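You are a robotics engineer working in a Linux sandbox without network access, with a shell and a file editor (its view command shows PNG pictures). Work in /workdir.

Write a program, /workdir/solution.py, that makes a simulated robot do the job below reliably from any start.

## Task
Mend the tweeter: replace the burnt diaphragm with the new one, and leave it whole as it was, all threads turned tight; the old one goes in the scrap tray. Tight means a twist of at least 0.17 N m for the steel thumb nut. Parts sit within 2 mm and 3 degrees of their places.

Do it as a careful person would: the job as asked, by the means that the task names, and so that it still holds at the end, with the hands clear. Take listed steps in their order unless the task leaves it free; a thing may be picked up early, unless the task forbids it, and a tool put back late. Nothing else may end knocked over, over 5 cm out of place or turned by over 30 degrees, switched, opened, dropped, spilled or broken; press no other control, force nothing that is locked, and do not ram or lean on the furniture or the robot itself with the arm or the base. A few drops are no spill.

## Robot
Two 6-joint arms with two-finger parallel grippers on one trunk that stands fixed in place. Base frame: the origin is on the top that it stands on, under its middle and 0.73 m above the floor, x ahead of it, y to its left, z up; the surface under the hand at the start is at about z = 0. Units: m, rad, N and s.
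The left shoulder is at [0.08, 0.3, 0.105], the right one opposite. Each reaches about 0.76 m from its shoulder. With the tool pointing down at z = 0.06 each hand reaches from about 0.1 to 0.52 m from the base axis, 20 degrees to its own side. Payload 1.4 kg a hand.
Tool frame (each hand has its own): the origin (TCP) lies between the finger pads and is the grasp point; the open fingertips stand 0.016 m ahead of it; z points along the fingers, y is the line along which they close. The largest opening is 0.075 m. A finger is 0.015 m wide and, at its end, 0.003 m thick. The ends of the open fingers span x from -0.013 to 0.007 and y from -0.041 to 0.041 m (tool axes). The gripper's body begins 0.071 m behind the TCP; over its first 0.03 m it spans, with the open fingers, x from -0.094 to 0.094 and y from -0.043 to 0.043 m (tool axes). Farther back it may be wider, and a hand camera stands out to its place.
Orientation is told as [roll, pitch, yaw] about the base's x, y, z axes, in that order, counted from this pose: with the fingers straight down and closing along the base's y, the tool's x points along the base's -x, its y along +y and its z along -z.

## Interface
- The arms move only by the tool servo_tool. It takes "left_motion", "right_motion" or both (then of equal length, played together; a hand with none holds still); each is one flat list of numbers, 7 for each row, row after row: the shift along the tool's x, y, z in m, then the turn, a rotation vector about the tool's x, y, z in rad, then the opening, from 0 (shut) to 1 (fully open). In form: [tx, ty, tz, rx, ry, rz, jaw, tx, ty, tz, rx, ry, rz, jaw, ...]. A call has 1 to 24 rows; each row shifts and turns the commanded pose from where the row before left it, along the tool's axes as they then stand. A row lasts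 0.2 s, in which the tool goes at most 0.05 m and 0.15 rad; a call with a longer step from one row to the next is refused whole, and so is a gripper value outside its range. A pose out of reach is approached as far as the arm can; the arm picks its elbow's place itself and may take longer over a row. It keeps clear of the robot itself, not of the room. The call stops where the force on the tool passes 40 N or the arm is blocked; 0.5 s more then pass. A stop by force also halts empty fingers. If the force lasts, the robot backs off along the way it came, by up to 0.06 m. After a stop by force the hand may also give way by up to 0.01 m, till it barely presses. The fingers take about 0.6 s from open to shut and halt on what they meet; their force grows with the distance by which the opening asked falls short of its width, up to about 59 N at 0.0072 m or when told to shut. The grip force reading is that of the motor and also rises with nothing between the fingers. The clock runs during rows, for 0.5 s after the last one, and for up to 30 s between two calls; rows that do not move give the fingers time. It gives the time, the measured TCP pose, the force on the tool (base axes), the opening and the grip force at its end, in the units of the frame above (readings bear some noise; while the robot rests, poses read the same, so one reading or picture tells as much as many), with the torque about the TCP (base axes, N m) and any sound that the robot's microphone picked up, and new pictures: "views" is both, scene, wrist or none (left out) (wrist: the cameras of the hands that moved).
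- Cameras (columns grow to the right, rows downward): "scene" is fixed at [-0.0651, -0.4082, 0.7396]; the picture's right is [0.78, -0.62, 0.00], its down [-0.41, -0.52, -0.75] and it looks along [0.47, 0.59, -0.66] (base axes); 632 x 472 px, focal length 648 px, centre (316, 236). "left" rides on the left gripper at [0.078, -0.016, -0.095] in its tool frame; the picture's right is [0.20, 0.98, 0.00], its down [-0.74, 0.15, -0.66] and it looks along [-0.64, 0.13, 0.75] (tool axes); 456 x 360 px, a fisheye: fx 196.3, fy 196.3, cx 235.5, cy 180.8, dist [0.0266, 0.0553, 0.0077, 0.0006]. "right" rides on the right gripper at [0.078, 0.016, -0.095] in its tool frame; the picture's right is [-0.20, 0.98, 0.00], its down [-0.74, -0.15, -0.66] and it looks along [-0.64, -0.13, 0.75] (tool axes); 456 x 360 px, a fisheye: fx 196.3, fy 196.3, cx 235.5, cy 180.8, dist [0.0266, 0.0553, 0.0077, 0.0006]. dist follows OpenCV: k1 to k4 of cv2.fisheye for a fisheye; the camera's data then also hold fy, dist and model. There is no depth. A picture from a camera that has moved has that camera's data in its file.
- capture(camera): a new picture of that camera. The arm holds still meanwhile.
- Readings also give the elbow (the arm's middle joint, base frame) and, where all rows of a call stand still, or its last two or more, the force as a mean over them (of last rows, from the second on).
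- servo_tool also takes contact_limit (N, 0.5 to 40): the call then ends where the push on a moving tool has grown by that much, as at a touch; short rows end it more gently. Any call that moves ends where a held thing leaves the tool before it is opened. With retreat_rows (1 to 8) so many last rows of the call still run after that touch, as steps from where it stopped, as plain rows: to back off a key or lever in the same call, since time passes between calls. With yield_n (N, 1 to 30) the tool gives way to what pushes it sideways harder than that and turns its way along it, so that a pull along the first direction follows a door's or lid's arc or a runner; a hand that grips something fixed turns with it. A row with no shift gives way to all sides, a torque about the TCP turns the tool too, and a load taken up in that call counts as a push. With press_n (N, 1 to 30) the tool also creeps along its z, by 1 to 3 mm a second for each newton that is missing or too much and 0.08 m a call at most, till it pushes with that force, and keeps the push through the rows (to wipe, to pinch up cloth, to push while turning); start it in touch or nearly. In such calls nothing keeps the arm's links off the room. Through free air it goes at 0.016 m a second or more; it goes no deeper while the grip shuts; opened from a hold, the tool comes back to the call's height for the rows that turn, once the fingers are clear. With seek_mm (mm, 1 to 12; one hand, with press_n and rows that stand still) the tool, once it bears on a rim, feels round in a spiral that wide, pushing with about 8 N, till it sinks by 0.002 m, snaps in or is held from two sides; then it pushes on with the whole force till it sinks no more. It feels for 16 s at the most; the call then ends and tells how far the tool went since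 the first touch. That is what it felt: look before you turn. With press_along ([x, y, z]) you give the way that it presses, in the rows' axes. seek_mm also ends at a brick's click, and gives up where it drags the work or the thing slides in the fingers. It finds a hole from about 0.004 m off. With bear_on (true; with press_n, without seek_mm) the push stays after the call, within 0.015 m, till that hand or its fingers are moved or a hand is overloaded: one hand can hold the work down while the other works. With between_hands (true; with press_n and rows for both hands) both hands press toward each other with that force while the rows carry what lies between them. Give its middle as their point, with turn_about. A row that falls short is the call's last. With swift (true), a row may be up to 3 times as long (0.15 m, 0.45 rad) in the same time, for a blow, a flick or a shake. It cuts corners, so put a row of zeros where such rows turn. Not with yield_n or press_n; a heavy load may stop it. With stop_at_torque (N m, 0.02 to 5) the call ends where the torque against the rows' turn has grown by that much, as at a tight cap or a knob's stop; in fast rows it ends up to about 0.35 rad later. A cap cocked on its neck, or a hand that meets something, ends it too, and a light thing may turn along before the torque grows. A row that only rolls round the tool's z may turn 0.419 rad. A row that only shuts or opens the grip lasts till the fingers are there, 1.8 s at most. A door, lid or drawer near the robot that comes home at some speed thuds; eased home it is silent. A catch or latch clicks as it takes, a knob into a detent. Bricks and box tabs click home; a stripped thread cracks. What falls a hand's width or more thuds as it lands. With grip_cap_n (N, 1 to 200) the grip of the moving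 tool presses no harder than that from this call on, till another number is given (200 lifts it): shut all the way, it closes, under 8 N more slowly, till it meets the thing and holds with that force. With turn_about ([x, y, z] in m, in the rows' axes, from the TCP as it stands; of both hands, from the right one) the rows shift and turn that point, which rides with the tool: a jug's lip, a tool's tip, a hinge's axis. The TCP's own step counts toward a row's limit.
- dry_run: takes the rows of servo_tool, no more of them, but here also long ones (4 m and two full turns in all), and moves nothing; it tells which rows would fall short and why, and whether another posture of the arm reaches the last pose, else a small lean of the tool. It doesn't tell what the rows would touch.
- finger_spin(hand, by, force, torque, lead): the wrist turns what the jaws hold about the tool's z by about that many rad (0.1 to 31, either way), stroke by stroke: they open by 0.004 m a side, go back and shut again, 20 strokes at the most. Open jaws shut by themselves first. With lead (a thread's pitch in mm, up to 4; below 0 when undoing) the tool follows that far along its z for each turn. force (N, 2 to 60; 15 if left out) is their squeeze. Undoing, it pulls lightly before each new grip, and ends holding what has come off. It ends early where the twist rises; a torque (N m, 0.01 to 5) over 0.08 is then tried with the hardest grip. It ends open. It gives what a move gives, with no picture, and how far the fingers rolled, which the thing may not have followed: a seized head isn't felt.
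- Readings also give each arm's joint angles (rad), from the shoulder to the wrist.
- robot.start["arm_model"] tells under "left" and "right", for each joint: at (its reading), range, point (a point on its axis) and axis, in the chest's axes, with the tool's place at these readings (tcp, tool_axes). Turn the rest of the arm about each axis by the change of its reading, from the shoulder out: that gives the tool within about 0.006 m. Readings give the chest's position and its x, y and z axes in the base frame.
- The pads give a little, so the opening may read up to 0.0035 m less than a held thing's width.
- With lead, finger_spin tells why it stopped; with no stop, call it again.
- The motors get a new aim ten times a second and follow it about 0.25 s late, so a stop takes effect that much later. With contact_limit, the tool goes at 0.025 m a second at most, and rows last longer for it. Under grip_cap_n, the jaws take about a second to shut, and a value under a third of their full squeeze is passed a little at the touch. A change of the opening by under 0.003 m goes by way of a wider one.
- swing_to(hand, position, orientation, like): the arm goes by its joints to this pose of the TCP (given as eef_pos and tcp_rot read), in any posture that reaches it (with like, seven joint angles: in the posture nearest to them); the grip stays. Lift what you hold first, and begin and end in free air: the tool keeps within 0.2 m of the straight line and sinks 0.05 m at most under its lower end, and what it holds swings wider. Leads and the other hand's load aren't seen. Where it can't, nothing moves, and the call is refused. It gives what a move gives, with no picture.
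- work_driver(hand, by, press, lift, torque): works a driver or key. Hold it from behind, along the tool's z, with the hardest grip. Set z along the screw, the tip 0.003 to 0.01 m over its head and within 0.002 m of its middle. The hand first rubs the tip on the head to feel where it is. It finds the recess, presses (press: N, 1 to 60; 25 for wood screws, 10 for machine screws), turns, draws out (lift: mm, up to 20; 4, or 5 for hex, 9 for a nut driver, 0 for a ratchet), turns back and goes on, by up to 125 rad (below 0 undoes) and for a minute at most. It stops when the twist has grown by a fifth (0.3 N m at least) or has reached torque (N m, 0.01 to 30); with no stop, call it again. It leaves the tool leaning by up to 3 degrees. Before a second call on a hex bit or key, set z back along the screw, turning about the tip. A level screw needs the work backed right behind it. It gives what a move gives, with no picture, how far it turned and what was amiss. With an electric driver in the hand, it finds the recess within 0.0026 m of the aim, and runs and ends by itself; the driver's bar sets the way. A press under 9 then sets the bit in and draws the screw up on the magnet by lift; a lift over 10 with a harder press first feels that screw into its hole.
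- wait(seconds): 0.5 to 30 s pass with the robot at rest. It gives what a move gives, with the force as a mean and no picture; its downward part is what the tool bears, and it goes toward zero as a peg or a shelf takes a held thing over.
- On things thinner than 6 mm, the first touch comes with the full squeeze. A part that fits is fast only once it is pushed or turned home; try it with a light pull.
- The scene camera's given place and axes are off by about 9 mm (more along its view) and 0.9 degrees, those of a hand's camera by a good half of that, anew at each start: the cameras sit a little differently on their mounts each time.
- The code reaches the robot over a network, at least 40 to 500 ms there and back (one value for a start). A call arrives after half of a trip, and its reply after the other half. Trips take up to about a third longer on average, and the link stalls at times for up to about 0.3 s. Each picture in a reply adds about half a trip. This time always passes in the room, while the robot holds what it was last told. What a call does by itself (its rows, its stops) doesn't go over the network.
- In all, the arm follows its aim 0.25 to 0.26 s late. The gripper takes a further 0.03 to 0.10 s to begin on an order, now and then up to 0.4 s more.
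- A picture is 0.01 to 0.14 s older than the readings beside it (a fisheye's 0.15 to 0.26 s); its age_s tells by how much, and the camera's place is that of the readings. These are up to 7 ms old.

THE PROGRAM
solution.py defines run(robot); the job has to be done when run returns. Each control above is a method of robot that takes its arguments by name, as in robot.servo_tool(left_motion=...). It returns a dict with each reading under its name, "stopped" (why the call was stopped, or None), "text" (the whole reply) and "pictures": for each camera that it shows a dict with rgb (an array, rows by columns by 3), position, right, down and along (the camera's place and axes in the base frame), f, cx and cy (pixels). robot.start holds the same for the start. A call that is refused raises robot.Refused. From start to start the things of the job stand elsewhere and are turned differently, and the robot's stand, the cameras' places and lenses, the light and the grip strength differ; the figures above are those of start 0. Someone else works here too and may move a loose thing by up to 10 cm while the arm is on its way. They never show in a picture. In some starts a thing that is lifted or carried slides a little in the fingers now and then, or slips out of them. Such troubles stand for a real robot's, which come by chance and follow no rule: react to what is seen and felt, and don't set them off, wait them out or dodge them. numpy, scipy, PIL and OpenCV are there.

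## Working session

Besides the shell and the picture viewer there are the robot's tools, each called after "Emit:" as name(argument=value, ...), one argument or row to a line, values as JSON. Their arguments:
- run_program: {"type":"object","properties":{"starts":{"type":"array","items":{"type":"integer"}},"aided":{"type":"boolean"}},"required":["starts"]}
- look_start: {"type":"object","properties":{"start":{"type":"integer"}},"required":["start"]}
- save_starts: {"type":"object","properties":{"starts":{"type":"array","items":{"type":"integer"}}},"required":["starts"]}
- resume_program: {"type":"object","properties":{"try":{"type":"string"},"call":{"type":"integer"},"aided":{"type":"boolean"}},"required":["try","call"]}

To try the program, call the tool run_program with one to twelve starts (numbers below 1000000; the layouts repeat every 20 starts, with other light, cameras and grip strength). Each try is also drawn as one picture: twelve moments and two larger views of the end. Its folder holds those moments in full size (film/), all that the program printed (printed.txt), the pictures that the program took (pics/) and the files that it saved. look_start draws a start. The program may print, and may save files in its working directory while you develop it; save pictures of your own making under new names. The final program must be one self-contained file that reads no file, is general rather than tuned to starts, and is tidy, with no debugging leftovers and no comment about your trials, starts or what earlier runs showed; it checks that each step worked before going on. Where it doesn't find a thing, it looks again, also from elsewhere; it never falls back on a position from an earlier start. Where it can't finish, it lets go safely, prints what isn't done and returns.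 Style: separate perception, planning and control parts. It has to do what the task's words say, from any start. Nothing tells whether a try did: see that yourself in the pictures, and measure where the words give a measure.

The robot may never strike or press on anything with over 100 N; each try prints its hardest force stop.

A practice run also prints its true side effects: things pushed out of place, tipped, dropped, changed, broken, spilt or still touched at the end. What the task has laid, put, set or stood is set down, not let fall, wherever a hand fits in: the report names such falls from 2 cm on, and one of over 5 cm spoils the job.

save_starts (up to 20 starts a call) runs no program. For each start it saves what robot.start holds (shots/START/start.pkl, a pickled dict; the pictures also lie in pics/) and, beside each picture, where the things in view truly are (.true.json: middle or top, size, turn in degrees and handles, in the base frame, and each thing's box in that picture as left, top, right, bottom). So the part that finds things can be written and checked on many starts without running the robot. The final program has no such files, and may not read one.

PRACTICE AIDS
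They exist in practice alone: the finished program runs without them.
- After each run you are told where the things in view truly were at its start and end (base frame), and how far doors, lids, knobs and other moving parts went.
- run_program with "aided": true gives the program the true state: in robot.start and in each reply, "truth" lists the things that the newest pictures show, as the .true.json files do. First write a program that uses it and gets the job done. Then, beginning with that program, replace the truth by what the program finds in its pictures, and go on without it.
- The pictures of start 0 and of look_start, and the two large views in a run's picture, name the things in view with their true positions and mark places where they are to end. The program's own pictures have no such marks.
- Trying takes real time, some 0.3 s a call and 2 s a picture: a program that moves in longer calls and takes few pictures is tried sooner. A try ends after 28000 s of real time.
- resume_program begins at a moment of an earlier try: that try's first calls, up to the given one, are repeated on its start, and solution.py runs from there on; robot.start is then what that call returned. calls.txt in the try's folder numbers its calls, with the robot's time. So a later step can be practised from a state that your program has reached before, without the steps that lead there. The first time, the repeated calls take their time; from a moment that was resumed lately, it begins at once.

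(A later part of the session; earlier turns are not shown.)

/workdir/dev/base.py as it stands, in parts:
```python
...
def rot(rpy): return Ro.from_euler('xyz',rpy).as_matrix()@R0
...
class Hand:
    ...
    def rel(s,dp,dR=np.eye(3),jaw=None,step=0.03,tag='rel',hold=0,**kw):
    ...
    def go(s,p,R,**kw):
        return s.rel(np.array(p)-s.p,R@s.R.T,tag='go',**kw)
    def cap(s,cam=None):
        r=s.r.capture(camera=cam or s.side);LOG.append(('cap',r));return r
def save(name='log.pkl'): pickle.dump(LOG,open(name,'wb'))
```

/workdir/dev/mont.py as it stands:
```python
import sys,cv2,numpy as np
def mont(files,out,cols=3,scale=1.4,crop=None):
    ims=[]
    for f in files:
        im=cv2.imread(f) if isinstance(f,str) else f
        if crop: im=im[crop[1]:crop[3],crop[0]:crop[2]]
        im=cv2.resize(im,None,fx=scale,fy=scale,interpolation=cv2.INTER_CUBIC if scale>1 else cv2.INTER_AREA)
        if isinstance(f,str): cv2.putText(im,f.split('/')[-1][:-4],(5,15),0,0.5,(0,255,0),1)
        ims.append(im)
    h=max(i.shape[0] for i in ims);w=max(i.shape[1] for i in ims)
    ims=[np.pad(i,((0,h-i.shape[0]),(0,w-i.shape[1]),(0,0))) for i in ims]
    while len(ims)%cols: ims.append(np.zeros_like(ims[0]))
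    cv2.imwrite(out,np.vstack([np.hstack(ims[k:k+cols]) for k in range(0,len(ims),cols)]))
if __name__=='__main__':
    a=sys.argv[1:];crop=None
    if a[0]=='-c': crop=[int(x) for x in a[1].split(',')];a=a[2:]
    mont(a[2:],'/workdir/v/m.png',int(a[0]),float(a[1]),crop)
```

View /workdir/v/m.png

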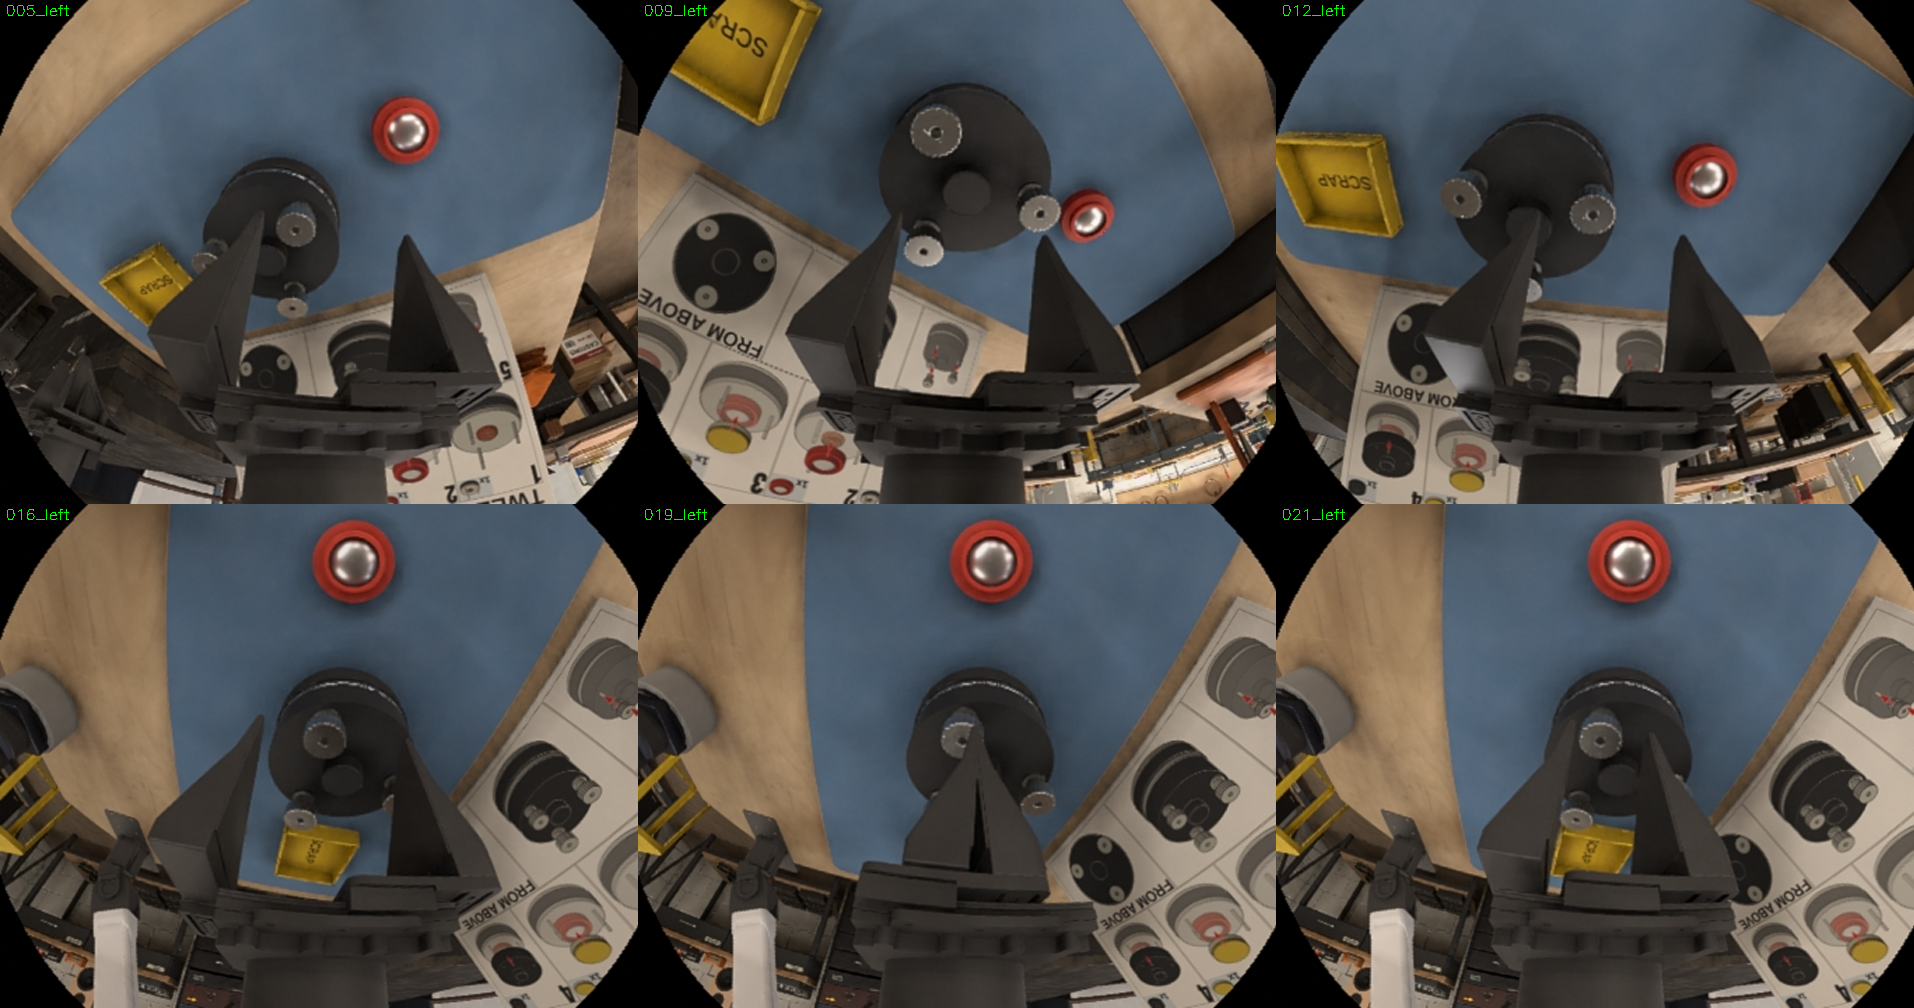

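```bash
cd /workdir; cat > solution.py <<'E'
import sys; sys.path.insert(0,'/workdir/dev')
from base import *
def run(robot):
    L=Hand(robot,'left')
    rng=np.random.default_rng(1)
    L.go([0.36,0.27,0.15],rot([0,0,0]))
    L.rel(np.zeros(3),hold=2);L.cap()
    P=[([0.36,0.15,0.15],[0,0,0]),([0.36,0.10,0.135],[0,0,0.6]),([0.36,0.10,0.135],[0,0,1.2]),([0.346,0.102,0.125],[0,0,0.2]),([0.346,0.102,0.125],[0,0,-0.7]),([0.346,0.102,0.125],[0,0,-1.5]),([0.346,0.102,0.125],[0,0,-2.3]),
       ([0.39,0.065,0.125],[0,0,-2.2]),([0.346,0.028,0.125],[0,0,-2.0]),([0.346,0.028,0.125],[0,0,0.8]),([0.39,0.065,0.125],[0,0,0.9]),([0.36,0.065,0.17],[0,-0.3,0]),
       ([0.28,0.2,0.16],[0,0,0]),([0.25,0.2,0.08],[0,0,0]),([0.25,0.2,0.08],[0,0,-1.5]),([0.28,0.12,0.07],[0,0,-0.8]),([0.3,0.3,0.06],[0,0,-1.0]),([0.44,0.3,0.06],[0,0,-1.0]),([0.44,0.22,0.06],[0,0,-1.3]),
       ([0.42,0.22,0.13],[-0.4,0,-1.3]),([0.36,0.2,0.12],[0,-0.6,-1.4]),([0.36,0.16,0.11],[0,-0.9,-1.2]),([0.33,0.14,0.12],[0,-0.9,-1.0])]
    for p,r in P:
        L.go(p,rot(r));L.go(p,rot(r),hold=1);L.cap()
    L.go([0.3,0.3,0.12],rot([0,0,0]),hold=1)
    for j in (1,0.75,0.5,0.25,0.1,0):
        L.rel(np.zeros(3),jaw=j,hold=3);L.cap()
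    save()
E
```

```text
(no output)
```

Emit:
run_program(
  starts=[0,1,5],
  aided=true,
)

```text
start 0: the program ran to its end; ended at 96 s after 85 calls; force stops 0; side effects: none; picture: runs/003_start0/film.png
truly, at the start (base frame, m): new diaphragm middle [0.337, 0.199, 0.02], turned 57.0 degrees; rear cover middle [0.367, 0.065, 0.069], turned -90.0 degrees; steel thumb nut middle [0.41, 0.065, 0.089], turned -90.0 degrees; steel thumb nut middle [0.346, 0.102, 0.089], turned -90.0 degrees; steel thumb nut middle [0.346, 0.028, 0.089], turned -90.0 degrees; scrap tray top [0.387, -0.145, 0.015], turned -90.0 degrees; scrap tray middle [0.387, -0.145, 0.023], turned -90.0 degrees; horn tweeter magnet middle [0.367, 0.065, 0.049], turned -90.0 degrees; repair board middle [0.357, 0.065, 0.006], turned -90.0 degrees; tweeter leaflet middle [0.643, 0.049, 0.133], turned -91.0 degrees; flight case left latch middle [0.488, -0.617, -0.015], turned to 0.0 degrees (shut 0.0, open 70.0); cable reeler crank middle [0.306, 0.68, 0.312], turned to 0.0 degrees (shut 0.0, open 360.0)
truly, at the end (base frame, m): new diaphragm middle [0.337, 0.199, 0.02], turned 57.0 degrees; rear cover middle [0.367, 0.065, 0.069], turned -90.0 degrees; steel thumb nut middle [0.41, 0.065, 0.089], turned -90.0 degrees; steel thumb nut middle [0.346, 0.102, 0.089], turned -90.0 degrees; steel thumb nut middle [0.346, 0.028, 0.089], turned -90.0 degrees; scrap tray top [0.387, -0.145, 0.015], turned -90.0 degrees; scrap tray middle [0.387, -0.145, 0.023], turned -90.0 degrees; horn tweeter magnet middle [0.367, 0.065, 0.049], turned -90.0 degrees; repair board middle [0.357, 0.065, 0.006], turned -90.0 degrees; flight case left latch middle [0.488, -0.617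, -0.015], turned to 0.0 degrees (shut 0.0, open 70.0); tweeter leaflet middle [0.643, 0.049, 0.133], turned -91.0 degrees; cable reeler crank middle [0.306, 0.68, 0.312], turned to 0.0 degrees (shut 0.0, open 360.0)
truly, parts that move: flight case left latch turns from 0 (shut) to 70 (open) degrees: 0 at the start, 0 to 0 on the way, 0 at the end; cable reeler crank turns from 0 (shut) to 360 (open) degrees: 0 at the start, 0 to 0 on the way, 0 at the end
0.05  0.02] q [ 0.3    0.56   1.367  1.216  1.569 -0.998] None
go l t71.3 [0.4432 0.2148 0.0867] [-0.117 -0.025 -1.307] o0.0751 g 0.0 F [-6.1  1.2 -2.9] T [-0.02 -0.36  0.04] q [ 0.281  0.668  1.087  1.475  1.491 -1.031] None
go l t72.2 [0.4432 0.2145 0.0864] [-0.115 -0.023 -1.309] o0.0751 g 0.1 F [ 0.3 -1.2  0.2] T [-0.09 -0.28  0.02] q [ 0.281  0.668  1.087  1.475  1.492 -1.031] None
go l t74.2 [0.3503 0.2042 0.126 ] [-0.071 -0.574 -1.353] o0.0751 g 0.0 F [ 4.8 -0.1  1.4] T [0.12 0.09 0.  ] q [ 0.141  0.04   1.798  1.159  1.009 -1.19 ] None
go l t75.4 [0.3601 0.2002 0.1205] [-0.004 -0.601 -1.398] o0.0751 g 0.1 F [ 1.6 -0.1  0.4] T [ 0.03  0.01 -0.01] q [ 0.147  0.026  1.841  1.066  1.004 -1.192] None
go l t77.0 [0.3611 0.1625 0.1104] [ 0.011 -0.893 -1.206] o0.0751 g 0.0 F [2.7 1.3 1.1] T [ 0.03  0.03 -0.07] q [ 0.162 -0.152  2.182  0.541  0.838 -0.815] None
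go l t78.2 [0.3596 0.1598 0.1098] [-0.002 -0.904 -1.201] o0.0751 g 0.0 F [0.7 0.1 0.8] T [0.01 0.   0.  ] q [ 0.164 -0.15   2.189  0.532  0.826 -0.81 ] None
go l t79.7 [0.3274 0.1372 0.1203] [-0.005 -0.906 -0.995] o0.0751 g 0.1 F [-2.9  2.4 -3.5] T [-0.05 -0.09 -0.1 ] q [ 0.342 -0.374  2.349  0.379  1.066 -0.443] None
go l t80.9 [0.3297 0.1402 0.1187] [-0.005 -0.904 -0.993] o0.0751 g 0.0 F [-1.7  0.  -0.9] T [0.02 0.05 0.02] q [ 0.328 -0.368  2.349  0.377  1.059 -0.454] None
go l t84.3 [0.3024 0.2989 0.1229] [-0.005 -0.007 -0.014] o0.0751 g 0.1 F [-1.8  0.5 -1.3] T [ 0.    0.   -0.02] q [ 0.003  0.047  1.785  1.302  1.566 -0.012] None
rel l t85.8 [0.3024 0.2989 0.1229] [-0.005 -0.007 -0.014] o0.0751 g 0.0 F [-0.4 -0.5 -1.7] T [-0.01  0.02 -0.05] q [ 0.003  0.047  1.785  1.302  1.566 -0.012] None
rel l t87.9 [0.3027 0.2989 0.1232] [-0.004 -0.005 -0.012] o0.0560 g 0.1 F [-1.5  0.1 -0.7] T [-0.06 -0.06 -0.05] q [ 0.003  0.049  1.782  1.306  1.567 -0.009] None
rel l t90.0 [0.3026 0.299  0.1228] [-0.004 -0.003 -0.009] o0.0380 g 0.0 F [-2.1 -0.2 -2.4] T [ 0.   -0.04 -0.04] q [ 0.002  0.052  1.782  1.306  1.567 -0.007] None
rel l t92.0 [0.303  0.2998 0.1229] [-0.004 -0.005 -0.011] o0.0191 g 0.1 F [ 0.8 -1.2  0. ] T [-0.01  0.   -0.02] q [ 0.     0.051  1.782  1.304  1.567 -0.01 ] None
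rel l t93.9 [0.3028 0.2993 0.1226] [-0.001  0.    -0.01 ] o0.0079 g 0.1 F [-1.6  1.2 -0.7] T [-0.05 -0.02 -0.02] q [ 0.003  0.054  1.78   1.307  1.569 -0.009] None
rel l t96.0 [0.303  0.2999 0.1229] [ 0.    -0.004 -0.005] o0.0002 g 44.9 F [ 0.4 -0.4  0.1] T [ 0.04 -0.01 -0.03] q [ 0.002  0.052  1.78   1.306  1.571 -0.005] None

start 1: the program ran to its end; ended at 85 s after 85 calls; force stops 0; side effects: none; picture: runs/003_start1/film.png
truly, at the start (base frame, m): new diaphragm middle [0.389, 0.327, 0.02], turned 105.0 degrees; rear cover middle [0.367, 0.065, 0.069], turned -90.0 degrees; steel thumb nut middle [0.41, 0.065, 0.089], turned -90.0 degrees; steel thumb nut middle [0.346, 0.102, 0.089], turned -90.0 degrees; steel thumb nut middle [0.346, 0.028, 0.089], turned -90.0 degrees; scrap tray top [0.387, -0.145, 0.015], turned -90.0 degrees; scrap tray middle [0.387, -0.145, 0.023], turned -90.0 degrees; horn tweeter magnet middle [0.367, 0.065, 0.049], turned -90.0 degrees; repair board middle [0.357, 0.065, 0.006], turned -90.0 degrees; tweeter leaflet middle [0.65, 0.06, 0.133], turned -93.0 degrees; flight case left latch middle [0.488, -0.617, -0.015], turned to 0.0 degrees (shut 0.0, open 70.0)
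truly, at the end (base frame, m): new diaphragm middle [0.389, 0.327, 0.02], turned 105.0 degrees; rear cover middle [0.367, 0.065, 0.069], turned -90.0 degrees; steel thumb nut middle [0.41, 0.065, 0.089], turned -90.0 degrees; steel thumb nut middle [0.346, 0.102, 0.089], turned -90.0 degrees; steel thumb nut middle [0.346, 0.028, 0.089], turned -90.0 degrees; scrap tray top [0.387, -0.145, 0.015], turned -90.0 degrees; scrap tray middle [0.387, -0.145, 0.023], turned -90.0 degrees; horn tweeter magnet middle [0.367, 0.065, 0.049], turned -90.0 degrees; repair board middle [0.357, 0.065, 0.006], turned -90.0 degrees; flight case left latch middle [0.488, -0.617, -0.015], turned to 0.0 degrees (shut 0.0, open 70.0); tweeter leaflet middle [0.65, 0.06, 0.133], turned -93.0 degrees
truly, parts that move: flight case left latch turns from 0 (shut) to 70 (open) degrees: 0 at the start, 0 to 0 on the way, 0 at the end
.4 -2.6  2.6] T [0.01 0.03 0.03] q [ 0.302  0.56   1.368  1.213  1.571 -0.998] None
go l t62.9 [0.4307 0.2201 0.0892] [-0.164  0.009 -1.305] o0.0750 g 0.0 F [-9.   2.7 -2.8] T [-0.03 -0.05 -0.01] q [ 0.278  0.67   1.086  1.531  1.494 -1.033] None
go l t63.7 [0.43   0.2207 0.0879] [-0.167  0.007 -1.304] o0.0750 g 0.1 F [ 1.  -0.5  0.5] T [ 0.06 -0.01  0.02] q [ 0.276  0.668  1.093  1.527  1.491 -1.033] None
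go l t65.7 [0.3611 0.2004 0.1221] [-0.009 -0.6   -1.398] o0.0750 g 0.1 F [ 5.4 -0.4  2.1] T [0.01 0.13 0.09] q [ 0.145  0.033  1.826  1.082  1.002 -1.196] None
go l t66.7 [0.359  0.2008 0.12  ] [-0.    -0.602 -1.4  ] o0.0750 g 0.1 F [ 3.3 -0.6  0.8] T [-0.02  0.05  0.03] q [ 0.145  0.019  1.85   1.063  1.002 -1.194] None
go l t68.0 [0.3631 0.159  0.1099] [ 0.007 -0.897 -1.201] o0.0750 g 0.2 F [2.1 2.1 0.8] T [ 0.08  0.01 -0.03] q [ 0.171 -0.143  2.18   0.525  0.841 -0.799] None
go l t69.0 [0.3597 0.1592 0.1099] [ 0.    -0.9   -1.202] o0.0750 g 0.0 F [1.  0.7 0.6] T [ 0.03 -0.01  0.03] q [ 0.168 -0.15   2.187  0.532  0.831 -0.806] None
go l t70.2 [0.3308 0.1407 0.1196] [-0.011 -0.904 -0.995] o0.0750 g 0.0 F [4.5 1.8 2.1] T [-0.04  0.07 -0.09] q [ 0.321 -0.36   2.339  0.386  1.049 -0.463] None
go l t71.2 [0.3293 0.1396 0.119 ] [ 0.007 -0.904 -1.005] o0.0750 g 0.0 F [1.8 0.  1.3] T [-0.01  0.   -0.04] q [ 0.333 -0.372  2.353  0.375  1.066 -0.454] None
go l t74.6 [0.2996 0.2987 0.1228] [-0.005  0.002 -0.007] o0.0750 g 0.0 F [-1.9 -0.8 -1. ] T [-0.01 -0.02 -0.06] q [ 0.002  0.044  1.789  1.309  1.566 -0.003] None
rel l t76.0 [0.2997 0.2987 0.1228] [-0.003  0.    -0.007] o0.0750 g 0.1 F [-1.2 -0.4 -0.1] T [-0.04 -0.02 -0.04] q [ 0.002  0.044  1.789  1.309  1.567 -0.005] None
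rel l t77.8 [0.2998 0.2989 0.1228] [-0.005  0.    -0.005] o0.0560 g 0.0 F [-0.5  0.   0.5] T [-0.04  0.   -0.01] q [ 0.002  0.044  1.789  1.307  1.566 -0.005] None
rel l t79.5 [0.2999 0.2991 0.1228] [ 0.     0.    -0.002] o0.0382 g 0.0 F [ 1.3 -0.7  0. ] T [-0.04  0.03  0.  ] q [0.003 0.044 1.789 1.307 1.571 0.   ] None
rel l t81.3 [0.2998 0.2995 0.1226] [-0.002  0.    -0.004] o0.0190 g 0.1 F [-0.3 -0.6  0.1] T [0.   0.01 0.05] q [ 0.002  0.044  1.789  1.307  1.569 -0.002] None
rel l t83.1 [0.2998 0.2998 0.1226] [-0.002  0.     0.   ] o0.0078 g 0.1 F [-0.5 -0.2  0.4] T [ 0.02  0.   -0.02] q [0.    0.044 1.789 1.307 1.569 0.   ] None
rel l t84.8 [0.2998 0.2996 0.1226] [-0.002  0.    -0.002] o0.0001 g 45.3 F [ 0.5  0.  -0.7] T [-0.02 -0.01  0.  ] q [0.002 0.044 1.789 1.307 1.569 0.   ] None

start 5: the program ran to its end; ended at 92 s after 85 calls; force stops 0; side effects: none; picture: runs/003_start5/film.png
truly, at the start (base frame, m): new diaphragm middle [0.444, 0.229, 0.02], turned -90.0 degrees; rear cover middle [0.367, 0.065, 0.069], turned -90.0 degrees; steel thumb nut middle [0.41, 0.065, 0.089], turned -90.0 degrees; steel thumb nut middle [0.346, 0.102, 0.089], turned -90.0 degrees; steel thumb nut middle [0.346, 0.028, 0.089], turned -90.0 degrees; scrap tray top [0.387, -0.145, 0.015], turned -90.0 degrees; scrap tray middle [0.387, -0.145, 0.023], turned -90.0 degrees; horn tweeter magnet middle [0.367, 0.065, 0.049], turned -90.0 degrees; repair board middle [0.357, 0.065, 0.006], turned -90.0 degrees; tweeter leaflet middle [0.653, 0.088, 0.133], turned -94.0 degrees; flight case left latch middle [0.488, -0.617, -0.015], turned to 0.0 degrees (shut 0.0, open 70.0); cable reeler crank middle [0.306, 0.68, 0.312], turned to 0.0 degrees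 (shut 0.0, open 360.0)
truly, at the end (base frame, m): new diaphragm middle [0.444, 0.229, 0.02], turned -90.0 degrees; rear cover middle [0.367, 0.065, 0.069], turned -90.0 degrees; steel thumb nut middle [0.41, 0.065, 0.089], turned -90.0 degrees; steel thumb nut middle [0.346, 0.102, 0.089], turned -90.0 degrees; steel thumb nut middle [0.346, 0.028, 0.089], turned -90.0 degrees; scrap tray top [0.387, -0.145, 0.015], turned -90.0 degrees; scrap tray middle [0.387, -0.145, 0.023], turned -90.0 degrees; horn tweeter magnet middle [0.367, 0.065, 0.049], turned -90.0 degrees; repair board middle [0.357, 0.065, 0.006], turned -90.0 degrees; flight case left latch middle [0.488, -0.617, -0.015], turned to 0.0 degrees (shut 0.0, open 70.0); tweeter leaflet middle [0.653, 0.088, 0.133], turned -94.0 degrees; cable reeler crank middle [0.306, 0.68, 0.312], turned to 0.0 degrees (shut 0.0, open 360.0)
truly, parts that move: flight case left latch turns from 0 (shut) to 70 (open) degrees: 0 at the start, 0 to 0 on the way, 0 at the end; cable reeler crank turns from 0 (shut) to 360 (open) degrees: 0 at the start, 0 to 0 on the way, 0 at the end
.   0.   0.01] q [ 0.302  0.56   1.368  1.216  1.566 -0.995] None
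go l t67.9 [0.4377 0.2175 0.0874] [-0.138 -0.011 -1.307] o0.0751 g 0.0 F [-10.3   2.4  -4.1] T [ 0.   -0.21  0.07] q [ 0.278  0.668  1.087  1.499  1.491 -1.035] None
go l t68.8 [0.4378 0.2173 0.0877] [-0.136 -0.01  -1.307] o0.0751 g 0.1 F [-0.2 -0.5 -0.3] T [-0.01 -0.17  0.01] q [ 0.279  0.668  1.087  1.499  1.492 -1.033] None
go l t70.9 [0.3535 0.2005 0.1222] [-0.043 -0.585 -1.376] o0.0751 g 0.0 F [3.8 0.3 2.4] T [ 0.11  0.04 -0.04] q [ 0.15   0.033  1.822  1.115  1.007 -1.189] None
go l t72.0 [0.3599 0.2009 0.1203] [-0.003 -0.599 -1.396] o0.0751 g 0.0 F [ 1.9 -0.4  0.5] T [0.08 0.03 0.01] q [ 0.145  0.024  1.841  1.066  1.005 -1.192] None
go l t73.6 [0.3625 0.1626 0.1105] [ 0.005 -0.902 -1.197] o0.0751 g 0.0 F [6.4 0.  1.6] T [0.11 0.04 0.03] q [ 0.155 -0.148  2.182  0.532  0.829 -0.81 ] None
go l t74.7 [0.3598 0.1585 0.1094] [ 0.002 -0.904 -1.208] o0.0751 g 0.1 F [1.8 0.3 0.9] T [-0.05  0.03 -0.02] q [ 0.169 -0.15   2.189  0.527  0.827 -0.808] None
go l t76.1 [0.3291 0.1395 0.1208] [-0.01  -0.899 -0.993] o0.0751 g 0.1 F [4.6 0.5 0.6] T [-0.07 -0.03 -0.08] q [ 0.33  -0.367  2.335  0.396  1.058 -0.456] None
go l t77.1 [0.3294 0.1395 0.1206] [-0.003 -0.897 -0.998] o0.0751 g 0.0 F [1.3 0.2 2.3] T [-0.02  0.   -0.02] q [ 0.332 -0.365  2.335  0.394  1.063 -0.457] None
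go l t80.5 [0.299  0.2989 0.1186] [-0.003 -0.012 -0.004] o0.0751 g 0.1 F [-1.3 -0.2 -0.9] T [ 0.   -0.01 -0.03] q [ 0.002  0.031  1.819  1.281  1.567 -0.002] None
rel l t82.0 [0.2991 0.2989 0.1186] [-0.003 -0.012 -0.004] o0.0751 g 0.1 F [-1.7 -0.5 -1.1] T [-0.02 -0.04  0.01] q [ 0.002  0.031  1.817  1.281  1.567 -0.002] None
rel l t83.9 [0.2989 0.2997 0.1185] [-0.003 -0.009 -0.004] o0.0563 g 0.0 F [-1.1 -0.3 -1.8] T [-0.02 -0.03  0.01] q [ 0.     0.033  1.817  1.283  1.567 -0.003] None
rel l t85.9 [0.2991 0.2997 0.1186] [-0.003 -0.01  -0.004] o0.0379 g 0.0 F [-1.1 -0.6 -0.5] T [ 0.01 -0.04  0.02] q [ 0.     0.033  1.817  1.283  1.567 -0.003] None
rel l t87.8 [0.2991 0.2994 0.1186] [-0.003 -0.01  -0.006] o0.0185 g 0.1 F [-1.1  0.9 -1.8] T [-0.01 -0.01  0.01] q [ 0.     0.033  1.817  1.283  1.567 -0.003] None
rel l t89.8 [0.2994 0.2996 0.1189] [-0.003 -0.01  -0.004] o0.0080 g 0.0 F [-1.   0.3 -0.7] T [-0.02  0.   -0.01] q [ 0.     0.033  1.815  1.283  1.567 -0.003] None
rel l t91.7 [0.2995 0.2994 0.1189] [-0.003 -0.012 -0.005] o0.0005 g 46.2 F [ 0.3 -0.3 -0.9] T [-0.05  0.01  0.  ] q [ 0.002  0.033  1.815  1.281  1.567 -0.003] None
```

```bash
cd /workdir; python3 - <<'E'
import pickle,sys,cv2
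sys.path.insert(0,'dev')
from mont import mont
L=pickle.load(open('runs/003_start0/log.pkl','rb'))
ims=[r['pictures']['left']['rgb'][:,:,::-1].copy() for t,r in L if t=='cap']
print(len(ims))
mont([ims[i] for i in (3,8,11,16,21,22)],'v/m.png',3,1.45)
E
```

```text
30
```

View /workdir/v/m.png

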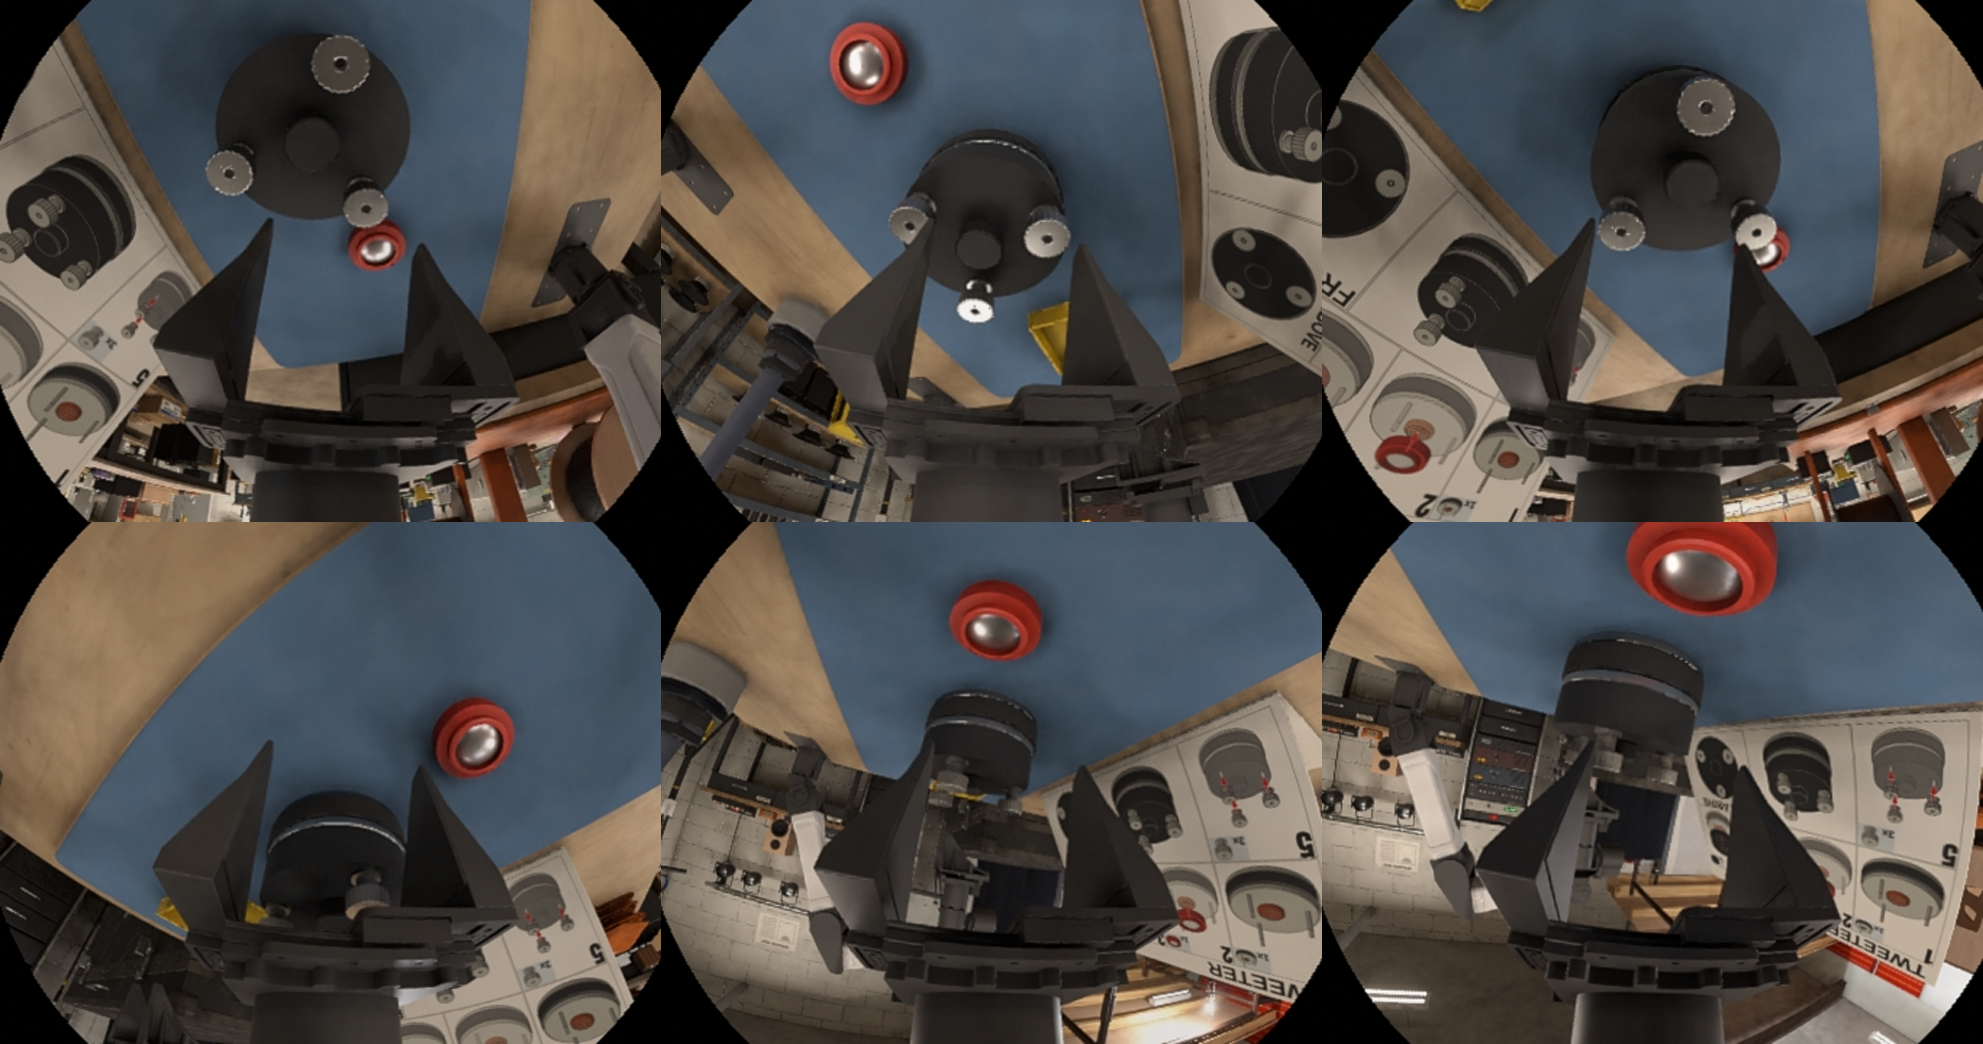

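```bash
cd /workdir; python3 - <<'E'
import pickle,sys,cv2,numpy as np
sys.path.insert(0,'dev')
from mont import mont
L=pickle.load(open('runs/003_start0/log.pkl','rb'))
ims=[r['pictures']['left']['rgb'][:,:,::-1].copy() for t,r in L if t=='cap']
L5=pickle.load(open('runs/003_start5/log.pkl','rb'))
ims5=[r['pictures']['left']['rgb'][:,:,::-1].copy() for t,r in L5 if t=='cap']
g=lambda im:(255*(im/255.)**0.6).astype(np.uint8)
mont([g(ims[3][10:170,135:295]),g(ims[16][150:310,150:310]),g(ims5[21][80:240,150:310]),g(ims5[23][60:220,150:310]),g(ims[25][110:270,150:310]),g(ims[29][110:270,150:310])],'v/m.png',3,4)
E
```

```text
(no output)
```

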